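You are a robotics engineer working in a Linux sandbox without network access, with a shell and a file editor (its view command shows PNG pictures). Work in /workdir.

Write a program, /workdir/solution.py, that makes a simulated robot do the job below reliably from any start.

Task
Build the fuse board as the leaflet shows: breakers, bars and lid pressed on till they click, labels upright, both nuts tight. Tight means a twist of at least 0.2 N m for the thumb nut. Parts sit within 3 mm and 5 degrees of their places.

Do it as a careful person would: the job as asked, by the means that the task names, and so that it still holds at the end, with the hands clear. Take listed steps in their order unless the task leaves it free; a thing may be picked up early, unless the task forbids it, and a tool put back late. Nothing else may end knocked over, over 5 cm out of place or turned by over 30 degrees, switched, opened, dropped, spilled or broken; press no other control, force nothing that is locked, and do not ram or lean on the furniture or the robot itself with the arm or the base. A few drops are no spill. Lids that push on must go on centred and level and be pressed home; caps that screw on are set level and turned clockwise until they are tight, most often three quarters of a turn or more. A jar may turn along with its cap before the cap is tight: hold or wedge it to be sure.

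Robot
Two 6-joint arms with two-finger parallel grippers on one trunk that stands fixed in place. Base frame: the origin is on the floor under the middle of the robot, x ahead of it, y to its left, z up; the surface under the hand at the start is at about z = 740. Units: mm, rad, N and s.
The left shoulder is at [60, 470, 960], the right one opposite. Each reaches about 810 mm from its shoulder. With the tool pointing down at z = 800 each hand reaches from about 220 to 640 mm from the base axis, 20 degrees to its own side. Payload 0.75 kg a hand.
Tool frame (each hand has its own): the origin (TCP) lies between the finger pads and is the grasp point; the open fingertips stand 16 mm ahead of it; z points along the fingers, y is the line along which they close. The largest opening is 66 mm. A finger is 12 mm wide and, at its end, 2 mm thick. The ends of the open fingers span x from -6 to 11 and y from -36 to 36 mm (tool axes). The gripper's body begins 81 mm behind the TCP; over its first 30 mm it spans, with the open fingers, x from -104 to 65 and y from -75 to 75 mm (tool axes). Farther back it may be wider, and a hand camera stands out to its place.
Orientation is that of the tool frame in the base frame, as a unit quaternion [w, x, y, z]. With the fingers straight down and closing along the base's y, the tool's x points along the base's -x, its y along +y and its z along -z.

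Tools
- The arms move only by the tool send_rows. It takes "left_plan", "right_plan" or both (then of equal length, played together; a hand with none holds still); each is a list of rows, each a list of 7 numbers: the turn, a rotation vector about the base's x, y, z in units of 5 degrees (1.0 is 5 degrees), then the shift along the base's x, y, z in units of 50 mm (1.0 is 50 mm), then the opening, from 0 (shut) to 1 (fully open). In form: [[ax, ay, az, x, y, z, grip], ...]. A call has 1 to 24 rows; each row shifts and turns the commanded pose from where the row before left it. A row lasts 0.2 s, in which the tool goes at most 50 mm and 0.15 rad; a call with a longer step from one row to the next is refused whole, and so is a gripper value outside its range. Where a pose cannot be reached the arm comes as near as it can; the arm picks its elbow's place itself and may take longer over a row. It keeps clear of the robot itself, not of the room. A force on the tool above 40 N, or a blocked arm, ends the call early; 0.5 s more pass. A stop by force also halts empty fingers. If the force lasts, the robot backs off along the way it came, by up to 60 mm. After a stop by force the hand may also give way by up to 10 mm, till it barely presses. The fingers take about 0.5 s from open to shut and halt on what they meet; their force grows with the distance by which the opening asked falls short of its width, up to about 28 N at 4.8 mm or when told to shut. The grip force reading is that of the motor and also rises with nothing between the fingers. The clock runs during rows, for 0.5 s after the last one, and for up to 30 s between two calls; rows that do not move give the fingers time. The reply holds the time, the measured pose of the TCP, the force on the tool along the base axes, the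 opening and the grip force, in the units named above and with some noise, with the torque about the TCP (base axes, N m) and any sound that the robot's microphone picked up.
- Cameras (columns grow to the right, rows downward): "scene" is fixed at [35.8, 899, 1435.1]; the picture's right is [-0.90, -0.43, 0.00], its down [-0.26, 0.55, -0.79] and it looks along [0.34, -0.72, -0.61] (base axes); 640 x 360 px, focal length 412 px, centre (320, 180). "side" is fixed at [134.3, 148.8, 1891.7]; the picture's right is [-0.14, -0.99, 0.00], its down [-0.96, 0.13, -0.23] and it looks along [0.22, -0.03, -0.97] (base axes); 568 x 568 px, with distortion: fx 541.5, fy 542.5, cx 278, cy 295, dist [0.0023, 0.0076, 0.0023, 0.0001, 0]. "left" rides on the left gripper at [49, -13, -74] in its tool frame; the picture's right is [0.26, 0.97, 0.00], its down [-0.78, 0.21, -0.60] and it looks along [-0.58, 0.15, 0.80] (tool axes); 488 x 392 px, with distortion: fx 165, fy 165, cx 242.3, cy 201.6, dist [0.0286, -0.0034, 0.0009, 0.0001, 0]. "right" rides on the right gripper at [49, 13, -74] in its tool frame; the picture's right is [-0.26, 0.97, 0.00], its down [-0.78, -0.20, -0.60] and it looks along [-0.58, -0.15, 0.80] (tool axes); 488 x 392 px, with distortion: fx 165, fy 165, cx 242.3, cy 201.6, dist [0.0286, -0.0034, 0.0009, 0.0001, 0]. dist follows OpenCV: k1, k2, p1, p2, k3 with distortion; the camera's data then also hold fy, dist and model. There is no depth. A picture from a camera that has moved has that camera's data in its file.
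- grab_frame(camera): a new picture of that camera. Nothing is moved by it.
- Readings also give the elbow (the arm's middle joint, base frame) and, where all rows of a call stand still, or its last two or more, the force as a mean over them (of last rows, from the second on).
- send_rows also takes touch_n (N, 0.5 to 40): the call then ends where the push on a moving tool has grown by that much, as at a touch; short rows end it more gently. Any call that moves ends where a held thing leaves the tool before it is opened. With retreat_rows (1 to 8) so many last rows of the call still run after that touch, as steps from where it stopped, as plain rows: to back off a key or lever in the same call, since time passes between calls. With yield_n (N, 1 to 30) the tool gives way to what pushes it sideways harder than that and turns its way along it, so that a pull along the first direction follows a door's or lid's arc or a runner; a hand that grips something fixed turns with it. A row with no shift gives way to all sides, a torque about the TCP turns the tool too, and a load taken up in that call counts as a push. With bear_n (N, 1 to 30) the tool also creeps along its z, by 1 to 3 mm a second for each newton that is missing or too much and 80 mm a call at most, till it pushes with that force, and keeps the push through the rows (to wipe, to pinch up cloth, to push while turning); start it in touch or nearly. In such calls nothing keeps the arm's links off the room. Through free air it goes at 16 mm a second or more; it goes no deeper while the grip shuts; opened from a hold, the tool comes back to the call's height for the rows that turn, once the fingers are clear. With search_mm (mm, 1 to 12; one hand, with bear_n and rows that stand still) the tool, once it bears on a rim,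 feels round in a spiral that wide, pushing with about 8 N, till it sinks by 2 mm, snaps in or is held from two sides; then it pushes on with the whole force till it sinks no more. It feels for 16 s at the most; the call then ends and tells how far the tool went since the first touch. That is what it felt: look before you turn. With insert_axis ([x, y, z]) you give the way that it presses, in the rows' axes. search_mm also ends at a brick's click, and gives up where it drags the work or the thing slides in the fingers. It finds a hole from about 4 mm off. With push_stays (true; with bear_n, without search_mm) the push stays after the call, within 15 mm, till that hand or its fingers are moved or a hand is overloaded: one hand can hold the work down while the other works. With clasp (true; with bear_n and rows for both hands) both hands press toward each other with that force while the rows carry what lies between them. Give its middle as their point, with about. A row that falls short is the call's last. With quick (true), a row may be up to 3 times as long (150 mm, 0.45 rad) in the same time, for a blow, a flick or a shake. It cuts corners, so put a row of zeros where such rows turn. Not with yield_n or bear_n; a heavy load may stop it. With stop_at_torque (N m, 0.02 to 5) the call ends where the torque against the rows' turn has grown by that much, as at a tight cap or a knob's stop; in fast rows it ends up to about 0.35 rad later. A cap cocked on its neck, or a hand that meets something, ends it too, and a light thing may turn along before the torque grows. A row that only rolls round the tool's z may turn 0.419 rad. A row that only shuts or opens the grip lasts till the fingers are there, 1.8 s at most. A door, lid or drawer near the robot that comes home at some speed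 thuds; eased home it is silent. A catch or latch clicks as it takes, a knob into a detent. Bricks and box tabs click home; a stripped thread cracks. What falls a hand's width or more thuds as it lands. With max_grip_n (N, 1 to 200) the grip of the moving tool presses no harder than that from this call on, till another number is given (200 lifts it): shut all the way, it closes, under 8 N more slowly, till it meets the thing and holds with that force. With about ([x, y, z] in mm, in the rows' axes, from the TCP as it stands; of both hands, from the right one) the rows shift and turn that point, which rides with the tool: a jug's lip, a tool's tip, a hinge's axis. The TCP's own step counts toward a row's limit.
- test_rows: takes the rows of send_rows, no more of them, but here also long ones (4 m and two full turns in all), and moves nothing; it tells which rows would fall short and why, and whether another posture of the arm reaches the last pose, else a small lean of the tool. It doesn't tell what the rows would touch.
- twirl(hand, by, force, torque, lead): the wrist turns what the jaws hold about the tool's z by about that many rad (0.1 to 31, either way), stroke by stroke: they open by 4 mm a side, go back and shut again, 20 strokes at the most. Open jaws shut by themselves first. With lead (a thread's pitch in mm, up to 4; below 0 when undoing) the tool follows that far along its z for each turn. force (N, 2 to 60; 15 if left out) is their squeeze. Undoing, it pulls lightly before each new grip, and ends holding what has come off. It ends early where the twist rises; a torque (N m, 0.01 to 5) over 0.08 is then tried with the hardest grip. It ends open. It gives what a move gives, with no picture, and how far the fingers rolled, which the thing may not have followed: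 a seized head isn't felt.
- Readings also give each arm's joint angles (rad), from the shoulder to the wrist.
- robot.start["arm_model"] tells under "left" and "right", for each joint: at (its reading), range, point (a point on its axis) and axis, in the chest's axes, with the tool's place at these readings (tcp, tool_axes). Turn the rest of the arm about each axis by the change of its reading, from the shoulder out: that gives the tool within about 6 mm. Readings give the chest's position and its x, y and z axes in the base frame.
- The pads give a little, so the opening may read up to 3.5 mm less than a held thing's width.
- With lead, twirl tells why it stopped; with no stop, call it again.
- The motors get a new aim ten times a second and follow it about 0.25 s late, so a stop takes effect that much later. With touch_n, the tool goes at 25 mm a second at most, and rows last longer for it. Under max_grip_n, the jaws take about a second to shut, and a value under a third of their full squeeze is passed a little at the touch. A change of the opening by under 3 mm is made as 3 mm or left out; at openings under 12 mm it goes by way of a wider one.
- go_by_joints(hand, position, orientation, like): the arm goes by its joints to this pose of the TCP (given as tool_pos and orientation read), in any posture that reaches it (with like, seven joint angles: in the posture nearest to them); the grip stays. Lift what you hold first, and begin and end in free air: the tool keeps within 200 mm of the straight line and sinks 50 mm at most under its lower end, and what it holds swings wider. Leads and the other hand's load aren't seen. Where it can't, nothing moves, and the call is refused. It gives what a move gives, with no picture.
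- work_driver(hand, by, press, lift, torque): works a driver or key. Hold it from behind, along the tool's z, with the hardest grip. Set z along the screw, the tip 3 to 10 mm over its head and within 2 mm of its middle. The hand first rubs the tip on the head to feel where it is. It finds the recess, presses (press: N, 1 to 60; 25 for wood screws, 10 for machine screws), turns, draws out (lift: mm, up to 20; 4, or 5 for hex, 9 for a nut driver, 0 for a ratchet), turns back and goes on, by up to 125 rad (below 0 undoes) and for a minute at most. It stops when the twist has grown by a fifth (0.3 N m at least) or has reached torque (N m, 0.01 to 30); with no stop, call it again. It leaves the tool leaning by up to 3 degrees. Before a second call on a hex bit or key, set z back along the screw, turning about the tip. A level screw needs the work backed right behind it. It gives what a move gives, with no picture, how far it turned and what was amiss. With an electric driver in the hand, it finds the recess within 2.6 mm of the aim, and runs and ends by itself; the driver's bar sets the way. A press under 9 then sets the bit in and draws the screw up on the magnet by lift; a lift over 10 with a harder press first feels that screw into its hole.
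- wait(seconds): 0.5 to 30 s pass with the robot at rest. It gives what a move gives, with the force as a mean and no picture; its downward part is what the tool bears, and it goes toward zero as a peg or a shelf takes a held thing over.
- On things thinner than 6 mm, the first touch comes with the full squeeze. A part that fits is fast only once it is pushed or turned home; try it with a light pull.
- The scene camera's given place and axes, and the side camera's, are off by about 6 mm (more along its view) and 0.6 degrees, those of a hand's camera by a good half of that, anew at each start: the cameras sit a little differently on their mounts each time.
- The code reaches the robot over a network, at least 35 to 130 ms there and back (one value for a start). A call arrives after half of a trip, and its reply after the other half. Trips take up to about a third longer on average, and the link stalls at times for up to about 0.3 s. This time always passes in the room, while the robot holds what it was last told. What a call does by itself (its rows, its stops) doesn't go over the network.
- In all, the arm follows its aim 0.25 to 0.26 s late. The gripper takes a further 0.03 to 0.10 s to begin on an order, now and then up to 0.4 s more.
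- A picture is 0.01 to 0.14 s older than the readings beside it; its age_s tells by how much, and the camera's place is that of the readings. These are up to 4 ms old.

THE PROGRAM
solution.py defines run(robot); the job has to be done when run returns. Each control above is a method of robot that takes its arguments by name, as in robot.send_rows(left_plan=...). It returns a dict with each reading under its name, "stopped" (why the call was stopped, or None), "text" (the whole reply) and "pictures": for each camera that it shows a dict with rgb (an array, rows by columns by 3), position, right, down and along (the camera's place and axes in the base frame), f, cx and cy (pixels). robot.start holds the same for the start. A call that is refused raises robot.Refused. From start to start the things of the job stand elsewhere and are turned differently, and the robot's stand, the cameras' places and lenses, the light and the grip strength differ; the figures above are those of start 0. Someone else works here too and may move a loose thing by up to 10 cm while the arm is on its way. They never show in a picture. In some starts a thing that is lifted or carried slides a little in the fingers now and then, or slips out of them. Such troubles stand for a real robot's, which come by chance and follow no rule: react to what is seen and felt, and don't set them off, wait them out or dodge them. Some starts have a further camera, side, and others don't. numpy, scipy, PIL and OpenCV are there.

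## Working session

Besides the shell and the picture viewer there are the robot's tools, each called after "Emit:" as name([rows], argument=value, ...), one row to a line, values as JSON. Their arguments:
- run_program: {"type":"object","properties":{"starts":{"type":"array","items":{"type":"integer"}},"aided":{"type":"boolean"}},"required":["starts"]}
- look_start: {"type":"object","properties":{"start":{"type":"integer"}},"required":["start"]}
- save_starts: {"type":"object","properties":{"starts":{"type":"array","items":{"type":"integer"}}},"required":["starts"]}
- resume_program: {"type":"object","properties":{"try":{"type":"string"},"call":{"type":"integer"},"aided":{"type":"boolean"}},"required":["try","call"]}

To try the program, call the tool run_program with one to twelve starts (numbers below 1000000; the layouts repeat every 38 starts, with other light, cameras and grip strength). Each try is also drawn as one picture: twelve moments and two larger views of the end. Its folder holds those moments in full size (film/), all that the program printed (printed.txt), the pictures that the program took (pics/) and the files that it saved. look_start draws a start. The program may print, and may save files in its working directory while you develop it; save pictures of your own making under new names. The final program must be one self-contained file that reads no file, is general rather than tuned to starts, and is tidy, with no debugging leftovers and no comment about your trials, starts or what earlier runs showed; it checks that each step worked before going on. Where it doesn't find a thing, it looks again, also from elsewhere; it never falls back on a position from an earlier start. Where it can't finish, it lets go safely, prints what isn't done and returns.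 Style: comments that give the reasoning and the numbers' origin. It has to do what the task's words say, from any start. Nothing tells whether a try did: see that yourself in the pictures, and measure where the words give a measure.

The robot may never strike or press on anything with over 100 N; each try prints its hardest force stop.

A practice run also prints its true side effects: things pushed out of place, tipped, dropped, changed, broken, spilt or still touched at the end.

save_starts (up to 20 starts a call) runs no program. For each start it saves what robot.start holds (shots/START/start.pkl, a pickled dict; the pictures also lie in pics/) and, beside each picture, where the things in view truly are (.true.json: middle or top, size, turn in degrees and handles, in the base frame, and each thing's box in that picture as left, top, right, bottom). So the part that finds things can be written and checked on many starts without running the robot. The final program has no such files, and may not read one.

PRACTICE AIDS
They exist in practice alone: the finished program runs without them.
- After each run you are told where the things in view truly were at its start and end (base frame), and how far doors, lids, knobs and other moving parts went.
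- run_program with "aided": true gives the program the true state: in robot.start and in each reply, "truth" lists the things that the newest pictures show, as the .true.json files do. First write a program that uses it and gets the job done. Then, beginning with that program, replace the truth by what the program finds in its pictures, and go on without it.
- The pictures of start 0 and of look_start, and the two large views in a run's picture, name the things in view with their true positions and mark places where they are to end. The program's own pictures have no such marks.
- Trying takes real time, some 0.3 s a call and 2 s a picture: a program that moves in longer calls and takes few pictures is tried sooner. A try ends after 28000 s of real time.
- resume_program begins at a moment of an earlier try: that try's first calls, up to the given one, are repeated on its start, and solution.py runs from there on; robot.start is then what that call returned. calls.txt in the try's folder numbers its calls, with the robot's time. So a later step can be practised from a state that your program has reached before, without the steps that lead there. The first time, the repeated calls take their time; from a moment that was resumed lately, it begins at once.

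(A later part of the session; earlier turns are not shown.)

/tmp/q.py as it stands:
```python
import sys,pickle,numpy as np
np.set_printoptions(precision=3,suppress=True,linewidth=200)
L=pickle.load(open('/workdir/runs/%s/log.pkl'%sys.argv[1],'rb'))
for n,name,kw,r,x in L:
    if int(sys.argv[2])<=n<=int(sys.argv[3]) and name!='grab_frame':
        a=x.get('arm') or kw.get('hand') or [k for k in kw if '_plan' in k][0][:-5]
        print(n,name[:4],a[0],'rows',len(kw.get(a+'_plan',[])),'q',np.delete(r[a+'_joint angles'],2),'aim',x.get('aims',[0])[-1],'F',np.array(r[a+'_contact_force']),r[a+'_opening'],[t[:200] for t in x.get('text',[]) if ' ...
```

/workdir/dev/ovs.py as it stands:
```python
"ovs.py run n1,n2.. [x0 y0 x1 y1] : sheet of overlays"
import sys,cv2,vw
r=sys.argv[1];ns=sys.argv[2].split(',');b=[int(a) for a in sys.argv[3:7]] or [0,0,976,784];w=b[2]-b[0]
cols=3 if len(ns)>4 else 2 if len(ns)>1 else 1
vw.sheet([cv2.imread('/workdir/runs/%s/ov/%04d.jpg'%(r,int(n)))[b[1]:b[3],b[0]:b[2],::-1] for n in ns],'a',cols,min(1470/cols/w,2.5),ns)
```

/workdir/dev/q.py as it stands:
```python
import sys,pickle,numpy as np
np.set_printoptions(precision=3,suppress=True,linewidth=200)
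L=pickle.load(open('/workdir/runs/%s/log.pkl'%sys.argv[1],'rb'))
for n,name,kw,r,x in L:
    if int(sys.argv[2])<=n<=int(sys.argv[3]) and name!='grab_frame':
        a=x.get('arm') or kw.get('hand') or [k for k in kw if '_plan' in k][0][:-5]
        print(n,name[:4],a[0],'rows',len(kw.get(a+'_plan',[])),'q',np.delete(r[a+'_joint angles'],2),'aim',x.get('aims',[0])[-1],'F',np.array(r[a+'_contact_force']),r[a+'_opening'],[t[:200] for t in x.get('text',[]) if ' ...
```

```bash
cd /workdir; ./py dev/q.py 021_start222 226 246 | cut -c1-200; ./py dev/q.py 021_start217 330 337 | cut -c1-200; awk '$1>=326 && $1<=340' runs/021_start217/out.txt | cut -c1-170;  ./py dev/q.py 021_start219 240 246 | cut -c1-200; awk '$1>=236 && $1<=248' runs/021_start219/out.txt | cut -c1-170; ./py dev/q.py 021_start221 653 661 | cut -c1-200;  ./py dev/ovs.py 021_start222 225,239,245
```

```text
226 send l rows 3 q [0.801 1.121 0.696 0.904 0.805 1.904] aim [0.796 1.116 0.684 0.907 0.805 1.907] F [-2.6  3.   3.6] 60.0 []
227 send l rows 5 q [0.799 1.162 0.696 0.944 0.773 1.85 ] aim [0.797 1.166 0.668 0.938 0.776 1.861] F [-8.   8.2  4.9] 60.0 []
228 send l rows 3 q [0.799 1.173 0.688 0.942 0.778 1.855] aim [0.798 1.171 0.663 0.934 0.784 1.867] F [-15.9  14.2   4.5] 60.0 []
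229 send l rows 2 q [0.799 1.176 0.679 0.937 0.782 1.859] aim [0.798 1.171 0.663 0.934 0.784 1.867] F [-15.6  15.1   3.9] 44.4 []
230 send l rows 14 q [0.794 1.159 0.66  0.846 0.867 1.988] aim [0.346 0.667 1.363 1.086 1.037 1.369] F [-0.2  1.2 -0.3] 44.4 []
231 send l rows 7 q [0.794 1.129 0.583 0.737 1.011 2.159] aim [0.791 1.002 0.54  0.737 1.024 2.174] F [-14.1  13.6  -0.3] 44.4 []
232 send l rows 6 q [0.791 1.126 0.415 0.67  1.161 2.29 ] aim [0.789 1.097 0.399 0.671 1.165 2.3  ] F [-13.3  12.9  -2.7] 44.4 []
233 go_b l rows 0 q [0.791 1.133 0.377 0.661 1.185 2.309] aim 0 F [-12.4  11.8  -2.2] 44.4 []
234 send l rows 11 q [0.707 1.059 0.602 0.745 1.145 2.114] aim [0.344 0.664 1.374 1.101 1.031 1.355] F [-11.3   6.8  -3.5] 44.4 []
235 send l rows 2 q [0.71  1.059 0.595 0.74  1.145 2.117] aim [0.706 1.026 0.594 0.747 1.147 2.117] F [-9.9  9.3 -3.1] 44.4 []
236 send l rows 4 q [0.71  1.068 0.487 0.712 1.222 2.189] aim [0.706 0.999 0.501 0.717 1.216 2.184] F [-2.7  0.7 -7.2] 44.4 []
237 go_b l rows 0 q [0.709 1.063 0.51  0.714 1.215 2.178] aim 0 F [ 19.2 -15.8  -4.6] 44.4 []
238 send l rows 14 q [0.539 0.641 1.693 1.052 1.201 0.881] aim [0.537 0.636 1.687 1.061 1.203 0.883] F [ 2.3 -1.3  1. ] 44.4 []
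240 send l rows 5 q [0.541 0.7   1.677 1.068 1.182 0.843] aim [0.543 0.696 1.665 1.077 1.178 0.838] F [-9.3  6.5  4.8] 44.4 []
241 send l rows 2 q [0.539 0.7   1.674 1.061 1.185 0.846] aim [0.54  0.672 1.668 1.07  1.186 0.845] F [-6.2  2.6 -2.7] 44.4 []
242 send l rows 2 q [0.538 0.7   1.672 1.065 1.187 0.84 ] aim [0.54  0.672 1.668 1.07  1.186 0.845] F [-2.9  0.4 -2. ] 54.5 []
243 send l rows 5 q [0.538 0.609 1.677 1.033 1.234 0.922] aim [0.536 0.564 1.665 1.036 1.243 0.925] F [ 2.3 -2.7 -6.3] 54.5 []
244 send l rows 8 q [0.784 0.482 1.6   0.333 1.047 1.566] aim [0.786 0.478 1.592 0.33  1.046 1.571] F [-2.4  2.6  2.4] 66.1 []
246 send l rows 3 q [0.778 0.489 1.623 0.347 1.018 1.55 ] aim [0.777 0.485 1.625 0.349 1.013 1.547] F [0.7 0.1 4.3] 60.0 []
330 send l rows 4 q [0.614 0.876 0.997 0.176 1.073 2.046] aim [0.618 0.88  1.014 0.17  1.086 2.049] F [10.5 -6.8  9.7] 44.2 []
331 send l rows 4 q [0.614 0.88  1.002 0.175 1.073 2.044] aim [0.618 0.899 1.026 0.168 1.087 2.047] F [ 18.2 -10.2  16.2] 44.2 []
332 send l rows 4 q [0.614 0.878 1.007 0.175 1.07  2.044] aim [0.618 0.918 1.039 0.166 1.085 2.045] F [15.3 -8.2 25.1] 44.2 []
333 send l rows 4 q [0.613 0.878 1.009 0.176 1.068 2.044] aim [0.618 0.933 1.048 0.164 1.091 2.045] F [ 9.4 -5.6 28.2] 44.2 []
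334 send l rows 4 q [0.613 0.874 1.014 0.18  1.068 2.039] aim [0.618 0.948 1.058 0.161 1.097 2.045] F [-11.2   7.6  -1.3] 44.2 []
335 send l rows 7 q [0.613 0.799 0.862 0.164 1.302 2.098] aim [0.615 0.734 0.845 0.161 1.309 2.103] F [-0.2  0.3 -7.7] 44.2 []
336 go_b l rows 0 q [0.613 0.794 0.845 0.162 1.316 2.098] aim 0 F [ 8.1 -6.1 -3.8] 44.2 []
337 send l rows 3 q [0.62  0.831 0.806 0.159 1.312 2.105] aim [0.623 0.819 0.807 0.161 1.308 2.103] F [ 2.5 -2.2  3. ] 44.2 []
 326     line err [0.5 0.6 0.8]  part [ 0.4  0.7 18.2][ 0.3  0.3 -0.2]
 327    look l fixed 0.73 hand [ 0.  -0.1  0.1] orange 138/194 moved [ 0.1 -0.1 -0.2][-0.2 -0.2 -0.2]  part [ 0.6  0.5 18. ][ 0.   0.1 -0.3]
 327     hold [-0.2 -0.   0.3][0.1 0.2 0.1]  
 328     line err [-0.8 -0.4 -2.7]  part [-0.8 -0.3  9.7][ 0.1  0.3 -0.3]
 329     line err [ 1.1 -0.7  3.6]  part [ 1.6 -0.9  5.6][-0.2 -0.2 -0.2]
 330     press 12 F [10.5, -6.8, 9.7] z 74.9  part [1.2 0.1 2.5][-0.4 -0.1 -0.1]
 331     press 20 F [18.2, -10.2, 16.2] z 71.2  part [-0.5  2.1 -1.2][-0.2  0.2 -0.4]
 332     press 28 F [15.3, -8.2, 25.1] z 70.8  part [-0.5  2.4 -1.6][-0.2  0.2 -0.2]
 333     press 36 F [9.4, -5.6, 28.2] z 70.3  part [-0.3  2.3 -2.1][-0.2  0.2 -0.1]
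 334    >> ['stopped in row 4 (left hand): the force on the tool passed its limit at 40 N (the readings are from after the stop); the commanded']
 335     line err [-0.9  0.3 -9.7]  part [-2.2  3.4 84.2][ 0.1  1.  -0.2]
 336     sync l [ 0.7 -0.7  7.6]
 338    look l fixed 0.76 hand [-0.2  0.7  0. ] orange 149/204 moved [-0.1  0.1  0.6][-1.4 -0.5  0.3]  part [ 2.9 -4.1 83.8][-1.5 -0.2  0. ]
 338     hold [ 0.2  0.  -0.6][ 0.5  1.5 -0.1]  
 339     line err [ 0.5 -0.   0.4]  part [ 2.6 -3.  43.7][ 0.  -0.1 -0.1]
 340    look l fixed 0.76 hand [-0.2 -0.2  0.1] orange 140/200 moved [-0.1 -0.2  0.4][ 0.1 -0.1  0.1]  part [ 2.5 -3.2 44.1][ 0.2 -0.2 -0. ]
 340     hold [ 0.1  0.  -0.2][ 0.1 -0.1 -0. ]  
240 send l rows 5 q [0.812 1.159 0.71  0.934 0.747 1.759] aim [0.807 1.158 0.686 0.935 0.751 1.764] F [-10.1   9.5   3.5] 60.1 []
241 send l rows 3 q [0.81  1.169 0.702 0.939 0.754 1.761] aim [0.807 1.162 0.683 0.935 0.76  1.771] F [-12.5  12.6   3.7] 60.1 []
242 send l rows 2 q [0.81  1.173 0.693 0.929 0.761 1.768] aim [0.807 1.162 0.683 0.935 0.76  1.771] F [-14.6  14.1   2.4] 44.5 []
243 send l rows 14 q [0.787 1.114 0.71  0.827 0.88  1.899] aim [0.354 0.658 1.387 1.076 1.016 1.275] F [-11.3  10.7  -0.6] 44.5 []
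244 send l rows 7 q [0.789 1.045 0.604 0.721 1.009 2.068] aim [0.781 0.967 0.6   0.728 1.019 2.072] F [-0.3 -1.  -8.2] 44.5 []
245 go_b l rows 0 q [0.785 1.025 0.613 0.723 1.009 2.066] aim 0 F [ 18.5 -19.6  -4.6] 44.5 []
246 send l rows 10 q [0.356 0.681 1.389 1.066 1.018 1.274] aim [0.354 0.657 1.389 1.078 1.015 1.273] F [ 7.  -2.5 -1.7] 44.5 []
 236     line err [1.3 0.4 1.8] 
 236   inserted True
 236 !! The main has clicked in.
 236 == trip t 426 wall 653 wait 509 pics 54
 236  pick trip left cost 16 at [ -61.9 -215.2   38.3] tilt 0 w 44 pad [ 0.   0.  58.5] lean 52 > 52 to [-1.1 38.9  5.8] True
 238    look l fixed 0.66 hand [ 0.2  0.2 -0.2] trip 317/352 moved [0.2 0.  0. ][-0.  -0.  -0.1] 
 239     line err [-0.5  0.6 -3.1] 
 240     line err [1.5 0.2 1.9] 
 241     line err [ 1.5  0.6 -1.5] 
 242     holds 44.5 33.3
 243    >> ['stopped in row 6 (left hand): the force on the tool passed its limit at 40 N (the readings are from after the stop); the commanded']
 244     line err [  1.   -1.  -14.5]  part [ -61.3 -232.6   83.9][ 5.4  4.4 -0.1]
 245     sync l [1.2 1.1 9.4]
 247     sync l [-0.1  0.1 -0.1]
 248    look l fixed 0.82 hand [ 0.1 -0.   0.6] trip 217/276 moved [ 0.2 -0.4  0.7][-0.4 -0.3 -0.2]  part [ 2.2 -2.1 74.6][ 0.2  0.5 -0.2]
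 248     hold [0.2 0.  0.2][0.2 0.3 0.4]  
653 send l rows 4 q [0.469 0.763 1.159 0.031 1.227 2.079] aim [0.48  0.712 1.148 0.04  1.228 2.05 ] F [ -2.2   4.8 -12.3] 24.4 []
654 send l rows 5 q [0.475 0.757 1.148 0.042 1.223 2.485] aim [0.48  0.708 1.145 0.041 1.22  2.494] F [-0.3  1.2 -5.1] 36.4 []
655 send l rows 2 q [0.475 0.757 1.147 0.042 1.225 2.489] aim [0.48  0.708 1.145 0.041 1.22  2.494] F [ 2.9 -0.8 -1.7] 24.2 []
656 send l rows 4 q [0.48  0.757 1.148 0.049 1.22  2.077] aim [0.474 0.755 1.162 0.035 1.229 2.05 ] F [11.  -9.8  7.3] 23.7 []
657 send l rows 2 q [0.48  0.757 1.148 0.047 1.22  2.079] aim [0.474 0.755 1.162 0.035 1.229 2.05 ] F [ 1.8 -1.   0.7] 35.9 ["left hand out of reach, approached as far as the arm can: row 1 (row 1: th
658 send l rows 4 q [0.468 0.714 1.199 0.047 1.216 2.065] aim [0.481 0.676 1.107 0.045 1.284 2.081] F [ 4.7 -3.  -4.7] 35.9 []
659 go_b l rows 0 q [0.476 0.714 1.119 0.047 1.281 2.077] aim 0 F [-4.1  1.6 -3.7] 35.9 []
660 send l rows 13 q [ 0.264  0.602  1.393  0.433  1.169 -0.939] aim [ 0.26   0.597  1.389  0.441  1.171 -0.946] F [ 1.1 -0.2  4.6] 65.8 []
```

View /workdir/runs/021_start222/film.png

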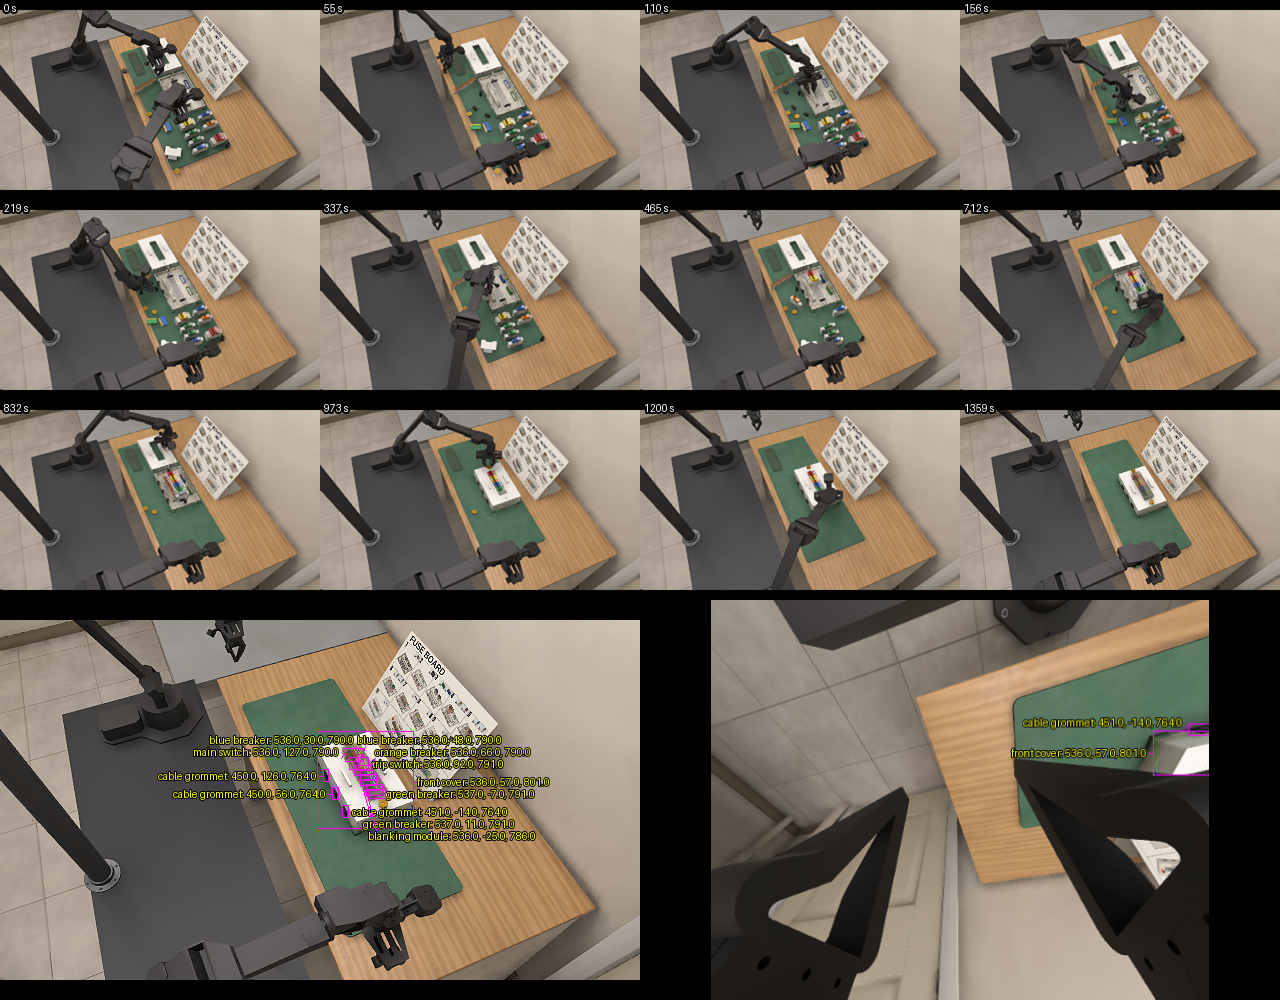

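```bash
cd /workdir; cat src/20_shape.py src/25_parts.py; sed -n 1,53p src/30_sight.py; sed -n '126,$p' src/30_sight.py
```

```text
# ---------------------------------------------------------------- shapes

# Colours (RGB) of faces that look up, in a picture whose colour cast has been taken out.
PAINT = {
    'none': (120, 120, 120), 'mat': (77, 107, 93), 'wood': (175, 145, 108), 'white': (205, 206, 208),
    'black': (42, 42, 41), 'red': (188, 60, 55), 'yellow': (235, 210, 68), 'orange': (208, 124, 58),
    'blue': (68, 108, 190), 'green': (72, 155, 92), 'grey': (140, 147, 157), 'copper': (180, 115, 66),
    'brass': (170, 136, 42), 'steel': (160, 162, 165), 'smoke': (81, 94, 84), 'hole': (14, 14, 14),
    'mirror': (130, 130, 60),
}
COLOUR = {name: k for k, name in enumerate(PAINT)}
RGB = np.array(list(PAINT.values()), np.float32)
# Metal shows from dull to glaring, as it happens to face the lamp: so many times as bright as its paint.
GLEAMS = np.where(np.isin(list(PAINT), ('brass', 'copper'))[:, None], (1, 0.55, 1.3, 1.65), 1)
MOST_FACES = 14


def box(xs, ys, zs, colour, solid=True):
    """A box by its spans; a lone number is a width about zero. What isn't solid is only print on a face."""
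    spans = [(-s / 2, s / 2) if np.isscalar(s) else s for s in (xs, ys, zs)]
    return np.array(list(itertools.product(*spans)), float), colour, solid


def rod(a, b, across, span, colour, axis=2, solid=True):
    """A cylinder along an axis as a prism of 12 sides, whose flats and corners miss the circle alike."""
    angle = np.arange(12) * np.pi / 6
    ring = np.c_[np.cos(angle), np.sin(angle)] * across / 2 * 1.017 + (a, b)
    return np.vstack([np.insert(ring, axis, end, 1) for end in span]), colour, solid


class Shape:
    """A union of convex pieces, with points along its edges, which are what is sought in pictures."""

    def __init__(self, pieces, step=2.5):
        self.corners = [corners for corners, _, _ in pieces]
        self.colour = np.array([COLOUR[colour] for _, colour, _ in pieces])
        self.solid = np.array([solid for _, _, solid in pieces])
        self.step = step
        self.faces = [self.faces_of(corners) for corners in self.corners]
        self.count = np.array([len(faces) for faces in self.faces])
        self.planes = np.array([np.resize(faces, (MOST_FACES, 4)) for faces in self.faces], np.float32)
        spans = [np.c_[corners.min(0), corners.max(0)] for corners in self.corners]
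        self.boxes = np.array([list(itertools.product(*span)) for span in spans])
        everything = np.vstack([c for c, solid in zip(self.corners, self.solid) if solid])
        self.hull = everything[ConvexHull(everything).vertices]
        self.middle = (everything.min(0) + everything.max(0)) / 2
        self.radius = norm(self.hull - self.middle, axis=1).max()
        self.sample_edges()
        self.sample_faces()
        self.skin = np.vstack([self.hull, self.points[::max(1, len(self.points) // 90)]])

    @staticmethod
    def faces_of(corners):
        planes = ConvexHull(corners).equations
        return planes[np.unique(planes.round(4) + 0.0, axis=0, return_index=True)[1]]

    def heights(self, points):
        """How far each point lies outside each piece, by its nearest face; below zero it is inside."""
        flat = self.planes.reshape(-1, 4)
        return (points @ flat[:, :3].T + flat[:, 3]).reshape(-1, *self.planes.shape[:2]).max(2)

    def outside(self, points):
        """How far each point is from the shape, at least."""
        return self.heights(points)[:, self.solid].min(1)

    def colour_at(self, points):
        """Colour of the last piece that holds each point, or -1."""
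        inside = self.heights(points) < 0
        last = inside.shape[1] - 1 - inside[:, ::-1].argmax(1)
        return np.where(inside.any(1), self.colour[last], -1)

    def sample_edges(self):
        rows, first = [], 0
        for corners, faces in zip(self.corners, self.faces):
            touching = np.abs(corners @ faces[:, :3].T + faces[:, 3]) < 1e-3
            for f, g in itertools.combinations(range(len(faces)), 2):
                ends = np.flatnonzero(touching[:, f] & touching[:, g])
                if len(ends) == 2:
                    length = norm(corners[ends[0]] - corners[ends[1]])
                    n = int(length / self.step + 0.8) if length < 1 else max(1, round(length / self.step))
                    rows += [(*(ends + first), (k + .5) / n, length / n, *faces[f, :3], *faces[g, :3])
                             for k in range(n)]
            first += len(corners)
        rows = np.array(rows)
        corners = np.vstack(self.corners)
        a, b = corners[rows[:, 0].astype(int)], corners[rows[:, 1].astype(int)]
        points, n1, n2 = a + (b - a) * rows[:, 2:3], rows[:, 4:7], rows[:, 7:10]
        # The four quarters round an edge tell a true edge from a buried one or a seam in a plain face.
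        own, one, two, out = (self.colour_at(points + 0.03 * (s * n1 + t * n2))
                              for s, t in ((-1, -1), (1, -1), (-1, 1), (1, 1)))
        buried = (one >= 0) & (two >= 0) & (out >= 0)
        seam = (out < 0) & (((one == own) & (two < 0)) | ((two == own) & (one < 0)))
        smooth = dot(n1, n2) > 0.8
        keep = ~buried & (~seam | smooth)
        keep &= np.isin(np.arange(len(rows)), np.unique(points.round(2), axis=0, return_index=True)[1])
        self.recipe = rows[keep, :3]
        self.points, self.along, self.lengths = points[keep], unit(b - a)[keep], rows[keep, 3]
        self.n1, self.n2, self.smooth = n1[keep], n2[keep], smooth[keep]
        self.hollow = (out >= 0)[keep]

    def sample_faces(self, wanted=170):
        """Spots on the outside, each with its normal, its colour and the area that it stands for."""
        hulls = [ConvexHull(corners) for corners in self.corners]
        triangles = np.vstack([hull.points[hull.simplices] for hull in hulls])
        normals = np.vstack([hull.equations[:, :3] for hull in hulls])
        areas = norm(np.cross(triangles[:, 1] - triangles[:, 0], triangles[:, 2] - triangles[:, 0]), axis=1) / 2
        # Small pieces, which tell a part's way round, get more than their share of spots.
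        share = np.sqrt(areas) / np.sqrt(areas).sum()
        chosen = np.searchsorted(np.cumsum(share), (np.arange(wanted) + 0.5) / wanted)
        spots = np.einsum('kj,kji->ki', dice.dirichlet((2, 2, 2), wanted), triangles[chosen])
        outside = self.colour_at(spots + 0.05 * normals[chosen]) < 0
        chosen, self.spots = chosen[outside], spots[outside]
        self.facing, self.areas = normals[chosen], (areas / share / wanted)[chosen]
        self.tints = self.colour_at(self.spots - 0.01 * self.facing)


# ---------------------------------------------------------------- the things of the job
# All places are given in the housing's frame: its origin is in the middle of the housing's underside, on the
# mat; x points away from the robot, y to its left. A part's own frame is that of its seat, with the origin in
# the middle of its underside. The sizes (mm) were measured by fitting these shapes to hand camera pictures.

FLOOR, WALL_TOP, SILL, BOSS_TOP, STUD_TOP = 4, 28, 8, 20, 73
STUDS, NOTCHES, SOCKETS = (122, -122), (70, 0, -70), (48, -48)
NOTCH_X, SOCKET_X, TROUGH_X, TROUGH_FLOOR = -85.3, 63.7, -50.4, 29
MAT = (-232, 106.6), (-404, 463), (-8, 0)
TABLE = (-271, 420), (-566, 640), (-38, -8)
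NOSE_TOP, COVER_TOP, FIN_X = 67.3, 34.4, 54.8
NUT_WIDTH, NUT_HEIGHT, COLLAR, WHEEL = 25.3, 17, 5, np.array([0, 0, 11])


def both(span):
    return span, (-span[1], -span[0])


def fence(xs, ys, zs, thick, colour):
    """Four walls whose outsides span xs and ys."""
    return [box((xs[0], xs[0] + thick), ys, zs, colour), box((xs[1] - thick, xs[1]), ys, zs, colour),
            box(xs, (ys[0], ys[0] + thick), zs, colour), box(xs, (ys[1] - thick, ys[1]), zs, colour)]


def housing_pieces():
    front, ends = (-87, -83.7), [140] + [y + side for y in NOTCHES for side in (11.6, -11.6)] + [-140]
    trough = (TROUGH_X - 8.6, TROUGH_X + 8.6), (-85.7, 85.7)
    pieces = [box(174, 280, (0, FLOOR), 'white'), box((83.7, 87), 280, (0, WALL_TOP), 'white'),
              box(front, 280, (0, SILL), 'white'), box(35.6, 180.8, (FLOOR, 11.4), 'steel'),
              box(*trough, (FLOOR, TROUGH_FLOOR), 'white'), *fence(*trough, (TROUGH_FLOOR, 37.3), 2.5, 'white')]
    pieces += [box(front, ends[k:k + 2], (0, WALL_TOP), 'white') for k in (0, 2, 4, 6)]
    pieces += [box(174, ys, (0, WALL_TOP), 'white') for ys in both((136.7, 140))]
    pieces += [box(39.2, ys, (FLOOR, 21.2), 'black') for ys in both((90.4, 97.6))]
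    for y in STUDS:
        pieces += [rod(0, y, 18, (FLOOR, BOSS_TOP), 'white'), rod(0, y, 6, (BOSS_TOP, STUD_TOP), 'white')]
    for y, colour in zip(SOCKETS, ('blue', 'green')):
        pieces += fence((SOCKET_X - 10, SOCKET_X + 10), (y - 31, y + 31), (FLOOR, 12.8), 2, colour)
    return pieces


def module_pieces(slots, colour):
    """A module for the rail, whose slots are 18 mm apart. Its label is on the far side, its lever on the near."""
    width = 18 * slots - 1.5
    pieces = [box(80.7, width, (7.4, 47.3), 'white'), box(44.2, width, (47.3, NOSE_TOP), colour)]
    pieces += [box(xs, width, (0, 7.4), 'white') for xs in both((18.3, 40.35))]
    if colour != 'grey':
        pieces += [box((-13.4, -6.4), width - 4, (NOSE_TOP, 75.7), 'black'),
                   box((7.9, 18.3), width - 0.3, (NOSE_TOP, NOSE_TOP + 0.1), 'white', solid=False)]
    return pieces


def bar_pieces(colour):
    return ([box(14, 55.3, (0, 26.8), colour), box(8.6, 53, (26.8, 33.4), 'brass')]
            + [rod(0, 10.3 * k, 5.9, (34.2, 34.3), 'white', solid=False) for k in range(-2, 3)])


def cover_pieces():
    plate = (COVER_TOP - 2.5, COVER_TOP)
    pieces = [box(174, ys, plate, 'white') for ys in both((90.3, 139.8))]
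    pieces += [box(xs, 279.6, plate, 'white') for xs in both((23.3, 87))]
    pieces += fence((-87, 87), (-139.8, 139.8), (0, COVER_TOP), 3, 'white')
    pieces += fence((-25.8, 25.8), (-92.8, 92.8), (COVER_TOP, 39.5), 2.5, 'white')
    pieces += [box(xs, 61.7, (COVER_TOP, 47.6), 'white') for xs in both((FIN_X - 4.2, FIN_X + 4.2))]
    return pieces + [rod(0, y, 7.4, (COVER_TOP - 1, COVER_TOP + 0.1), 'hole', solid=False) for y in STUDS]


def comb_pieces():
    copper = (22.6, 23.8)
    return ([box(9.8, 163, (0, 22.6), 'white'), box(8, 161, copper, 'copper')]
            + [box((4, 21.1), (y - 3.6, y + 3.6), copper, 'copper') for y in range(-63, 64, 18)])


def nut_pieces():
    """A knurled wheel on a collar. Its thread catches only with the collar down."""
    return [rod(0, 0, NUT_WIDTH, (COLLAR, NUT_HEIGHT), 'mirror'),
            rod(0, 0, NUT_WIDTH - 0.2, (COLLAR - 0.1, NUT_HEIGHT + 0.1), 'brass', solid=False),
            rod(0, 0, 14.3, (0, COLLAR), 'brass'), rod(0, 0, 7.8, (-0.1, COLLAR), 'hole', solid=False),
            rod(0, 0, 5.6, (COLLAR, NUT_HEIGHT + 0.2), 'hole', solid=False)]


def leaflet_pieces():
    """Room, in steps, for an A3 card that leans back by 30 degrees; the origin is in the middle of its foot."""
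    return [box((10 * k, 200), 600, (0, 17 * (k + 1)), 'none') for k in range(15)]


def finger_pieces(side):
    """A finger in the tool's frame, with y counted from its pad."""
    def slab(*levels):
        return np.array([(x, side * y, z) for xs, ys, z in levels for x in xs for y in ys], float), 'black', True
    waist = (-20.7, 17.8), (5, 23.1), -35
    return ([slab(((-2.35, 7.55), (0, 1.4), 15.75), waist)],
            [slab(waist, ((-28.5, 18), (6.5, 24), -57)), box(41, (7 * side, 24.5 * side), (-85, -56), 'black'),
             rod(17, -48, 22, (3.5 * side, 25.5 * side), 'black', axis=1)])


MODULES = {'main': (2, 'red'), 'trip': (2, 'yellow'), 'orange': (1, 'orange'), 'blue': (1, 'blue'),
           'green': (1, 'green'), 'blank': (1, 'grey')}
SHAPES = {
    'housing': Shape(housing_pieces(), 3.5), 'leaflet': Shape(leaflet_pieces(), 100),
    'mat': Shape([box(*MAT, 'mat')], 8), 'table': Shape([box(*TABLE, 'wood')], 10),
    **{kind: Shape(module_pieces(*sort), 2) for kind, sort in MODULES.items()},
    'neutral': Shape(bar_pieces('blue'), 2), 'earth': Shape(bar_pieces('green'), 2),
    'grommet': Shape([box(xs, 28.5, (0, 22.4), 'black') for xs in both((2.4, 6.3))]
                     + [box(4.8, 22, (3, 22.4), 'black')], 1.5),
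    'sleeve': Shape([rod(0, 0, 15.8, (0, 39.8), 'black'), rod(0, 0, 9.3, (-0.1, 39.9), 'hole', solid=False)], 1.5),
    'nut': Shape(nut_pieces(), 1.5), 'comb': Shape(comb_pieces(), 2.5), 'cover': Shape(cover_pieces(), 4),
    'lid': Shape([box(57.3, 191.2, (0, 24), 'smoke')], 4),
    # The robot keeps its hands some 25 mm off its trunk, whose top is at z = 833.
    'trunk': Shape([box((-300, 208), 1240, (0, 862), 'black')], 200),
    'clutter': Shape([box(1000, 1500, (0, 90), 'black')], 200),
    'palm': Shape([box(46, 150, (-111, -81), 'black')], 20),
    **{('blade', side): Shape(finger_pieces(side)[0], 2) for side in (1, -1)},
    **{('knuckle', side): Shape(finger_pieces(side)[1], 20) for side in (1, -1)},
}


def slot(first, slots=1):
    """The seat of a module on the rail, whose slots are counted from the left."""
    return pose(p=(0, 81 - 18 * (first - 1) - 9 * (slots - 1), FLOOR))


# The leaflet's steps in their order: each part with its seat.
SEATS = [*[('grommet', pose(p=(NOTCH_X, y, SILL - 3))) for y in NOTCHES],
         *[(kind, pose(p=(SOCKET_X, y, FLOOR))) for kind, y in zip(('neutral', 'earth'), SOCKETS)],
         ('main', slot(1, 2)), ('trip', slot(3, 2)), ('orange', slot(5)), ('blue', slot(6)), ('blue', slot(7)),
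         ('green', slot(8)), ('green', slot(9)), ('blank', slot(10)), ('comb', pose(p=(TROUGH_X, 0, TROUGH_FLOOR))),
         *[('sleeve', pose(p=(0, y, BOSS_TOP))) for y in STUDS], ('cover', pose(p=(0, 0, WALL_TOP))),
         *[('nut', pose(p=(0, y, WALL_TOP + COVER_TOP))) for y in STUDS], ('lid', pose(p=(0, 0, WALL_TOP + COVER_TOP)))]


# ---------------------------------------------------------------- pictures

class Frame:
    """A pose that is fixed to a parent's, or to the housing's if it has none."""

    def __init__(self, local=None, parent=None):
        self.local, self.parent = local, parent

    @property
    def T(self):
        return self.local if self.parent is None else self.parent.T @ self.local

    @property
    def mean(self):
        """All that a correction changes."""
        return self.local

    @mean.setter
    def mean(self, value):
        self.local = value

    def correct(self, step):
        self.local = nudged(self.local, step)

    def fix_to(self, parent):
        self.local, self.parent = inv(parent.T) @ self.T, parent

    def twists(self):
        """How each number of a correction moves this frame: the shift at the origin and the turn, by columns."""
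        axes = np.eye(3) if self.parent is None else self.parent.T[:3, :3]
        return np.block([[axes, np.cross(self.T[:3, 3], axes.T).T], [np.zeros((3, 3)), axes]])


class Thing(Frame):
    """A frame with a shape. It is plain if that shape is exact, so that edges which pass behind it are of use."""

    def __init__(self, kind, local=None, parent=None, plain=True):
        super().__init__(local, parent)
        self.kind, self.shape, self.plain = kind, SHAPES[kind], plain

    @property
    def middle(self):
        return place(self.T, self.shape.middle)


def camera_pose(picture):
    """Where a picture's camera is said to be in the base frame, with x to the right, y down and z along."""
    axes = np.array([picture['right'], picture['down'], picture['along']], float).T
    return pose(Rotation.from_matrix(axes).as_matrix(), picture['position'])


def trace(cast, slopes):
    """Depth, index in the cast (-1 for none), colour and normal of what each ray meets first."""
    slopes = slopes.astype(np.float32)
    rays = np.c_[slopes, np.ones(len(slopes), np.float32)]
    depth = np.full(len(rays), np.inf, np.float32)
    who, colour = np.full(len(rays), -1), np.zeros(len(rays), int)
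    normal = np.zeros((len(rays), 3), np.float32)
    for index, (thing, T) in enumerate(cast):
        shape = thing.shape
        corners = place(T, shape.boxes)
        flat = corners[..., :2] / np.maximum(corners[..., 2:], 0.1)
        low, high = flat.min(1), flat.max(1)
        ahead = corners[..., 2] > 0.1
        # A piece that reaches behind the camera may show anywhere, one wholly behind it nowhere.
        low[~ahead.all(1)], high[~ahead.all(1)] = -9, 9
        low[~ahead.any(1)], high[~ahead.any(1)] = 9, -9
        near = np.flatnonzero(((slopes > low.min(0)) & (slopes < high.max(0))).all(1))
        x, y = slopes[near, :1], slopes[near, 1:]
        ray, piece = np.nonzero((x > low[:, 0]) & (x < high[:, 0]) & (y > low[:, 1]) & (y < high[:, 1]))
        ray = near[ray]
        normals = shape.planes[..., :3] @ T[:3, :3].T.astype(np.float32)
        offsets = normals @ T[:3, 3].astype(np.float32) - shape.planes[..., 3]
        for group, faces in ((shape.count[piece] <= 6, 6), (shape.count[piece] > 6, MOST_FACES)):
            r, p = ray[group], piece[group]
            if not len(r):
                continue
            rate = np.einsum('kfi,ki->kf', normals[p, :faces], rays[r])
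            reach = offsets[p, :faces] / np.where(np.abs(rate) < 1e-9, 1e-9, rate)
            entry = np.where(rate < 0, reach, -np.inf)
            face, enter = entry.argmax(1), entry.max(1)
            hits = np.flatnonzero((enter < np.where(rate >= 0, reach, np.inf).min(1)) & (enter > 0)
                                  & (enter < depth[r]))
            hits = hits[np.argsort(-enter[hits])]       # the nearest hit is written last
            r, p = r[hits], p[hits]
            depth[r], who[r], colour[r], normal[r] = enter[hits], index, shape.colour[p], normals[p, face[hits]]
    return depth, who, colour, normal


class Edges:
    """The points on the edges of the sought things that a view should show, and the step in colour at each."""

    def __init__(self, view, things, sought):
        self.view = view
        cast = view.cast_of(things)
        self.cast, self.poses = zip(*cast)
        found = [(np.zeros(0, int), np.zeros(0, int), np.zeros((0, 3)), np.zeros((0, 3)), np.zeros(0))]
        for index, (thing, T) in enumerate(cast):
            if thing not in sought:
                continue
            shape = thing.shape
            points, eye = place(T, shape.points), inv(T)[:3, 3] - shape.points
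            front1, front2 = dot(shape.n1, eye) > 0, dot(shape.n2, eye) > 0
            along = shape.along @ T[:3, :3].T
            run = (along[:, :2] - points[:, :2] * along[:, 2:] / np.maximum(points[:, 2:], 1))
            span = norm(run, axis=1) * shape.lengths * view.f[0] / np.maximum(points[:, 2], 1)
            # Points closer than 2.5 px tell the same, so they are thinned, evenly by the golden ratio.
            spaced = np.arange(len(span)) * 0.618034 % 1 < span / 2.5
            keep = np.flatnonzero(np.where(shape.smooth, front1 != front2, front1 | front2 | shape.hollow)
                                  & spaced & (points[:, 2] > 8) & view.shows(view.pixels(points)))
            found.append((np.full(len(keep), index), keep, points[keep], along[keep], span[keep]))
        who, sample, points, along, span = (np.concatenate(column) for column in zip(*found))
        slopes = points[:, :2] / points[:, 2:]
        across = unit(along[:, :2] - slopes * along[:, 2:])[:, ::-1] * (-1, 1)
        aside = across * 1.0 / view.f[0]
        depth, met, colour, normal = (a.reshape(3, len(who), *a.shape[1:]) for a in
                                      trace(cast, np.vstack([slopes, slopes - aside, slopes + aside])))
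        tones = view.tones(colour[1:], normal[1:])[:, :, None] * GLEAMS[colour[1:], :, None]
        steps = tones[1] - tones[0]
        plain = np.array([t.plain for t in self.cast] + [True])[met[1:]]
        hidden = np.minimum(depth[1], depth[2]) < points[:, 2] * 0.85
        crease = (dot(normal[1], normal[2]) < 0.8) | (np.abs(np.minimum(depth[1], 9e3) - depth[2]) > 6)
        # What lies behind all known things may have any colour, but is at least brighter than a black one.
        sure = (norm(steps[:, 0], axis=1) > 28) & ((met[1:] >= 0).all(0) | (colour[1:] == COLOUR['black']).any(0))
        sure &= (colour[1:] != COLOUR['mirror']).all(0)
        keep = ((depth[0] > points[:, 2] - 0.6) & ((met[1] == who) | (met[2] == who)) & (sure | crease)
                & (plain | (met[1:] == who)).all(0) & ~hidden)
        self.who, self.sample = who[keep], sample[keep]
        self.expected = (unit(steps) * sure[:, None, None])[keep].swapaxes(1, 2).astype(np.float32)
        self.sure = sure[keep]
        same = colour[1] == colour[2]
        self.trust = (np.where(same, np.where(sure, 0.5, 0.2), 1.0) * np.where(sure | same, 1, 0.4))[keep]
        self.local, self.heading = np.zeros((2, len(self.who), 3))
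        for index in np.unique(self.who):
            mine, shape = self.who == index, self.cast[index].shape
            self.local[mine], self.heading[mine] = shape.points[self.sample[mine]], shape.along[self.sample[mine]]

    def now(self):
        """The points and their edges' directions in the camera's frame, at the present poses."""
        back = inv(self.view.T)
        self.poses = [T if thing.local is None else back @ thing.T for thing, T in zip(self.cast, self.poses)]
        T = np.array(self.poses)[self.who]
        return (np.einsum('kij,kj->ki', T[:, :3, :3], self.local) + T[:, :3, 3],
                np.einsum('kij,kj->ki', T[:, :3, :3], self.heading))

    def aim(self):
        """Where the points should show, and the directions along and across their edges there."""
        points, along = self.now()
        start = self.view.pixels(points)
        tangent = unit(self.view.pixels(points + along * 0.2) - start)
        self.across = tangent[:, ::-1] * (-1, 1)
        return points, start, tangent

    def match(self, spread):
        """Looks across each edge, about spread px far, for the strongest near step of the right colour."""
        view = self.view
        _, start, tangent = self.aim()
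        self.target, self.weight = start, np.zeros(len(start))
        if not len(start):
            return
        spread = np.broadcast_to(spread, len(start))[:, None]
        reach = np.ceil(1.3 * spread.max())
        offsets = np.arange(-reach - 1, reach + 1.1, 0.5)
        line = start[:, None] + offsets[:, None] * self.across[:, None]
        profile = sum(view.read(line + tangent[:, None] * k) for k in (-1.2, 0, 1.2)) / 3
        change = profile[:, 2:] - profile[:, :-2]
        size = np.sqrt(dot(change, change))
        towards = (change @ self.expected).max(2)
        strength = np.where(self.sure[:, None], towards * np.clip(towards / (size + 1e-6), 0, 1) ** 2, size)
        # Steps count relative to the brightness, so that a dark edge can stand beside a bright one.
        level = np.sqrt(profile[:, 1:-1] @ np.full(3, 1 / 3) + 20) / 11
        middle, offsets = strength[:, 1:-1], offsets[2:-2]
        peak = ((middle >= strength[:, :-2]) & (middle > strength[:, 2:]) & view.shows(line[:, 2:-2], 1)
                & (np.abs(offsets) <= 1.4 * spread))
        merit = np.sqrt(np.clip(middle / level[:, 1:-1], 0, 30)) * np.exp(-0.5 * (offsets / spread) ** 2)
        best = np.where(peak, merit, 0).argmax(1)
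        k = np.arange(len(best))
        left, top, right = strength[k, best], strength[k, best + 1], strength[k, best + 2]
        shift = offsets[best] + 0.25 * np.clip((left - right) / np.minimum(left - 2 * top + right, -1e-6), -1, 1)
        self.target = start + shift[:, None] * self.across
        # Grain makes steps of up to about 3 grey levels a pixel; from 10 on an edge is beyond doubt.
        self.weight = self.trust * peak[k, best] * np.clip((top / level[k, best + 1] - 3) / 7, 0, 1)

    def errors(self):
        """Each point's distance in px from its match, and how a twist of its thing changes that."""
        points, T = self.now()[0], self.view.T
        pull = self.across * self.view.f
        pull = np.c_[pull, -dot(pull, points[:, :2]) / points[:, 2]] / points[:, 2:] @ T[:3, :3].T
        return (dot(self.view.pixels(points) - self.target, self.across),
                np.c_[pull, np.cross(place(T, points), pull)])

    def agreement(self, thing):
        """How much edge of a thing should show, and how much of it is found within about a pixel."""
        if not len(self.who) or thing not in self.cast or thing.local is None:
            return np.zeros(2)
        mine = self.who == self.cast.index(thing)
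        return np.array([self.trust[mine].sum(),
                         self.weight[mine] @ np.exp(-0.5 * (self.errors()[0][mine] / 0.8) ** 2)])

    def contrast(self, moves, blur):
        """For each move of all points in the camera's frame: how well their steps show in the blurred picture."""
        view, points = self.view, self.aim()[0]
        some = np.flatnonzero(self.sure)
        some = some[::len(some) // 260 + 1]
        soft = cv2.GaussianBlur(view.image, (0, 0), blur)
        pixels, aside = view.pixels(place(moves, points[some]).astype(np.float32)), self.across[some] * blur
        change = view.read(pixels + aside, soft) - view.read(pixels - aside, soft)
        towards = (change.swapaxes(0, 1) @ self.expected[some]).max(2).T
        clear = np.tanh(towards / 50) * (towards ** 2 / (dot(change, change) + 1))
        return (clear * view.shows(pixels)) @ self.trust[some] / max(self.trust[some].sum(), 1e-6)
```

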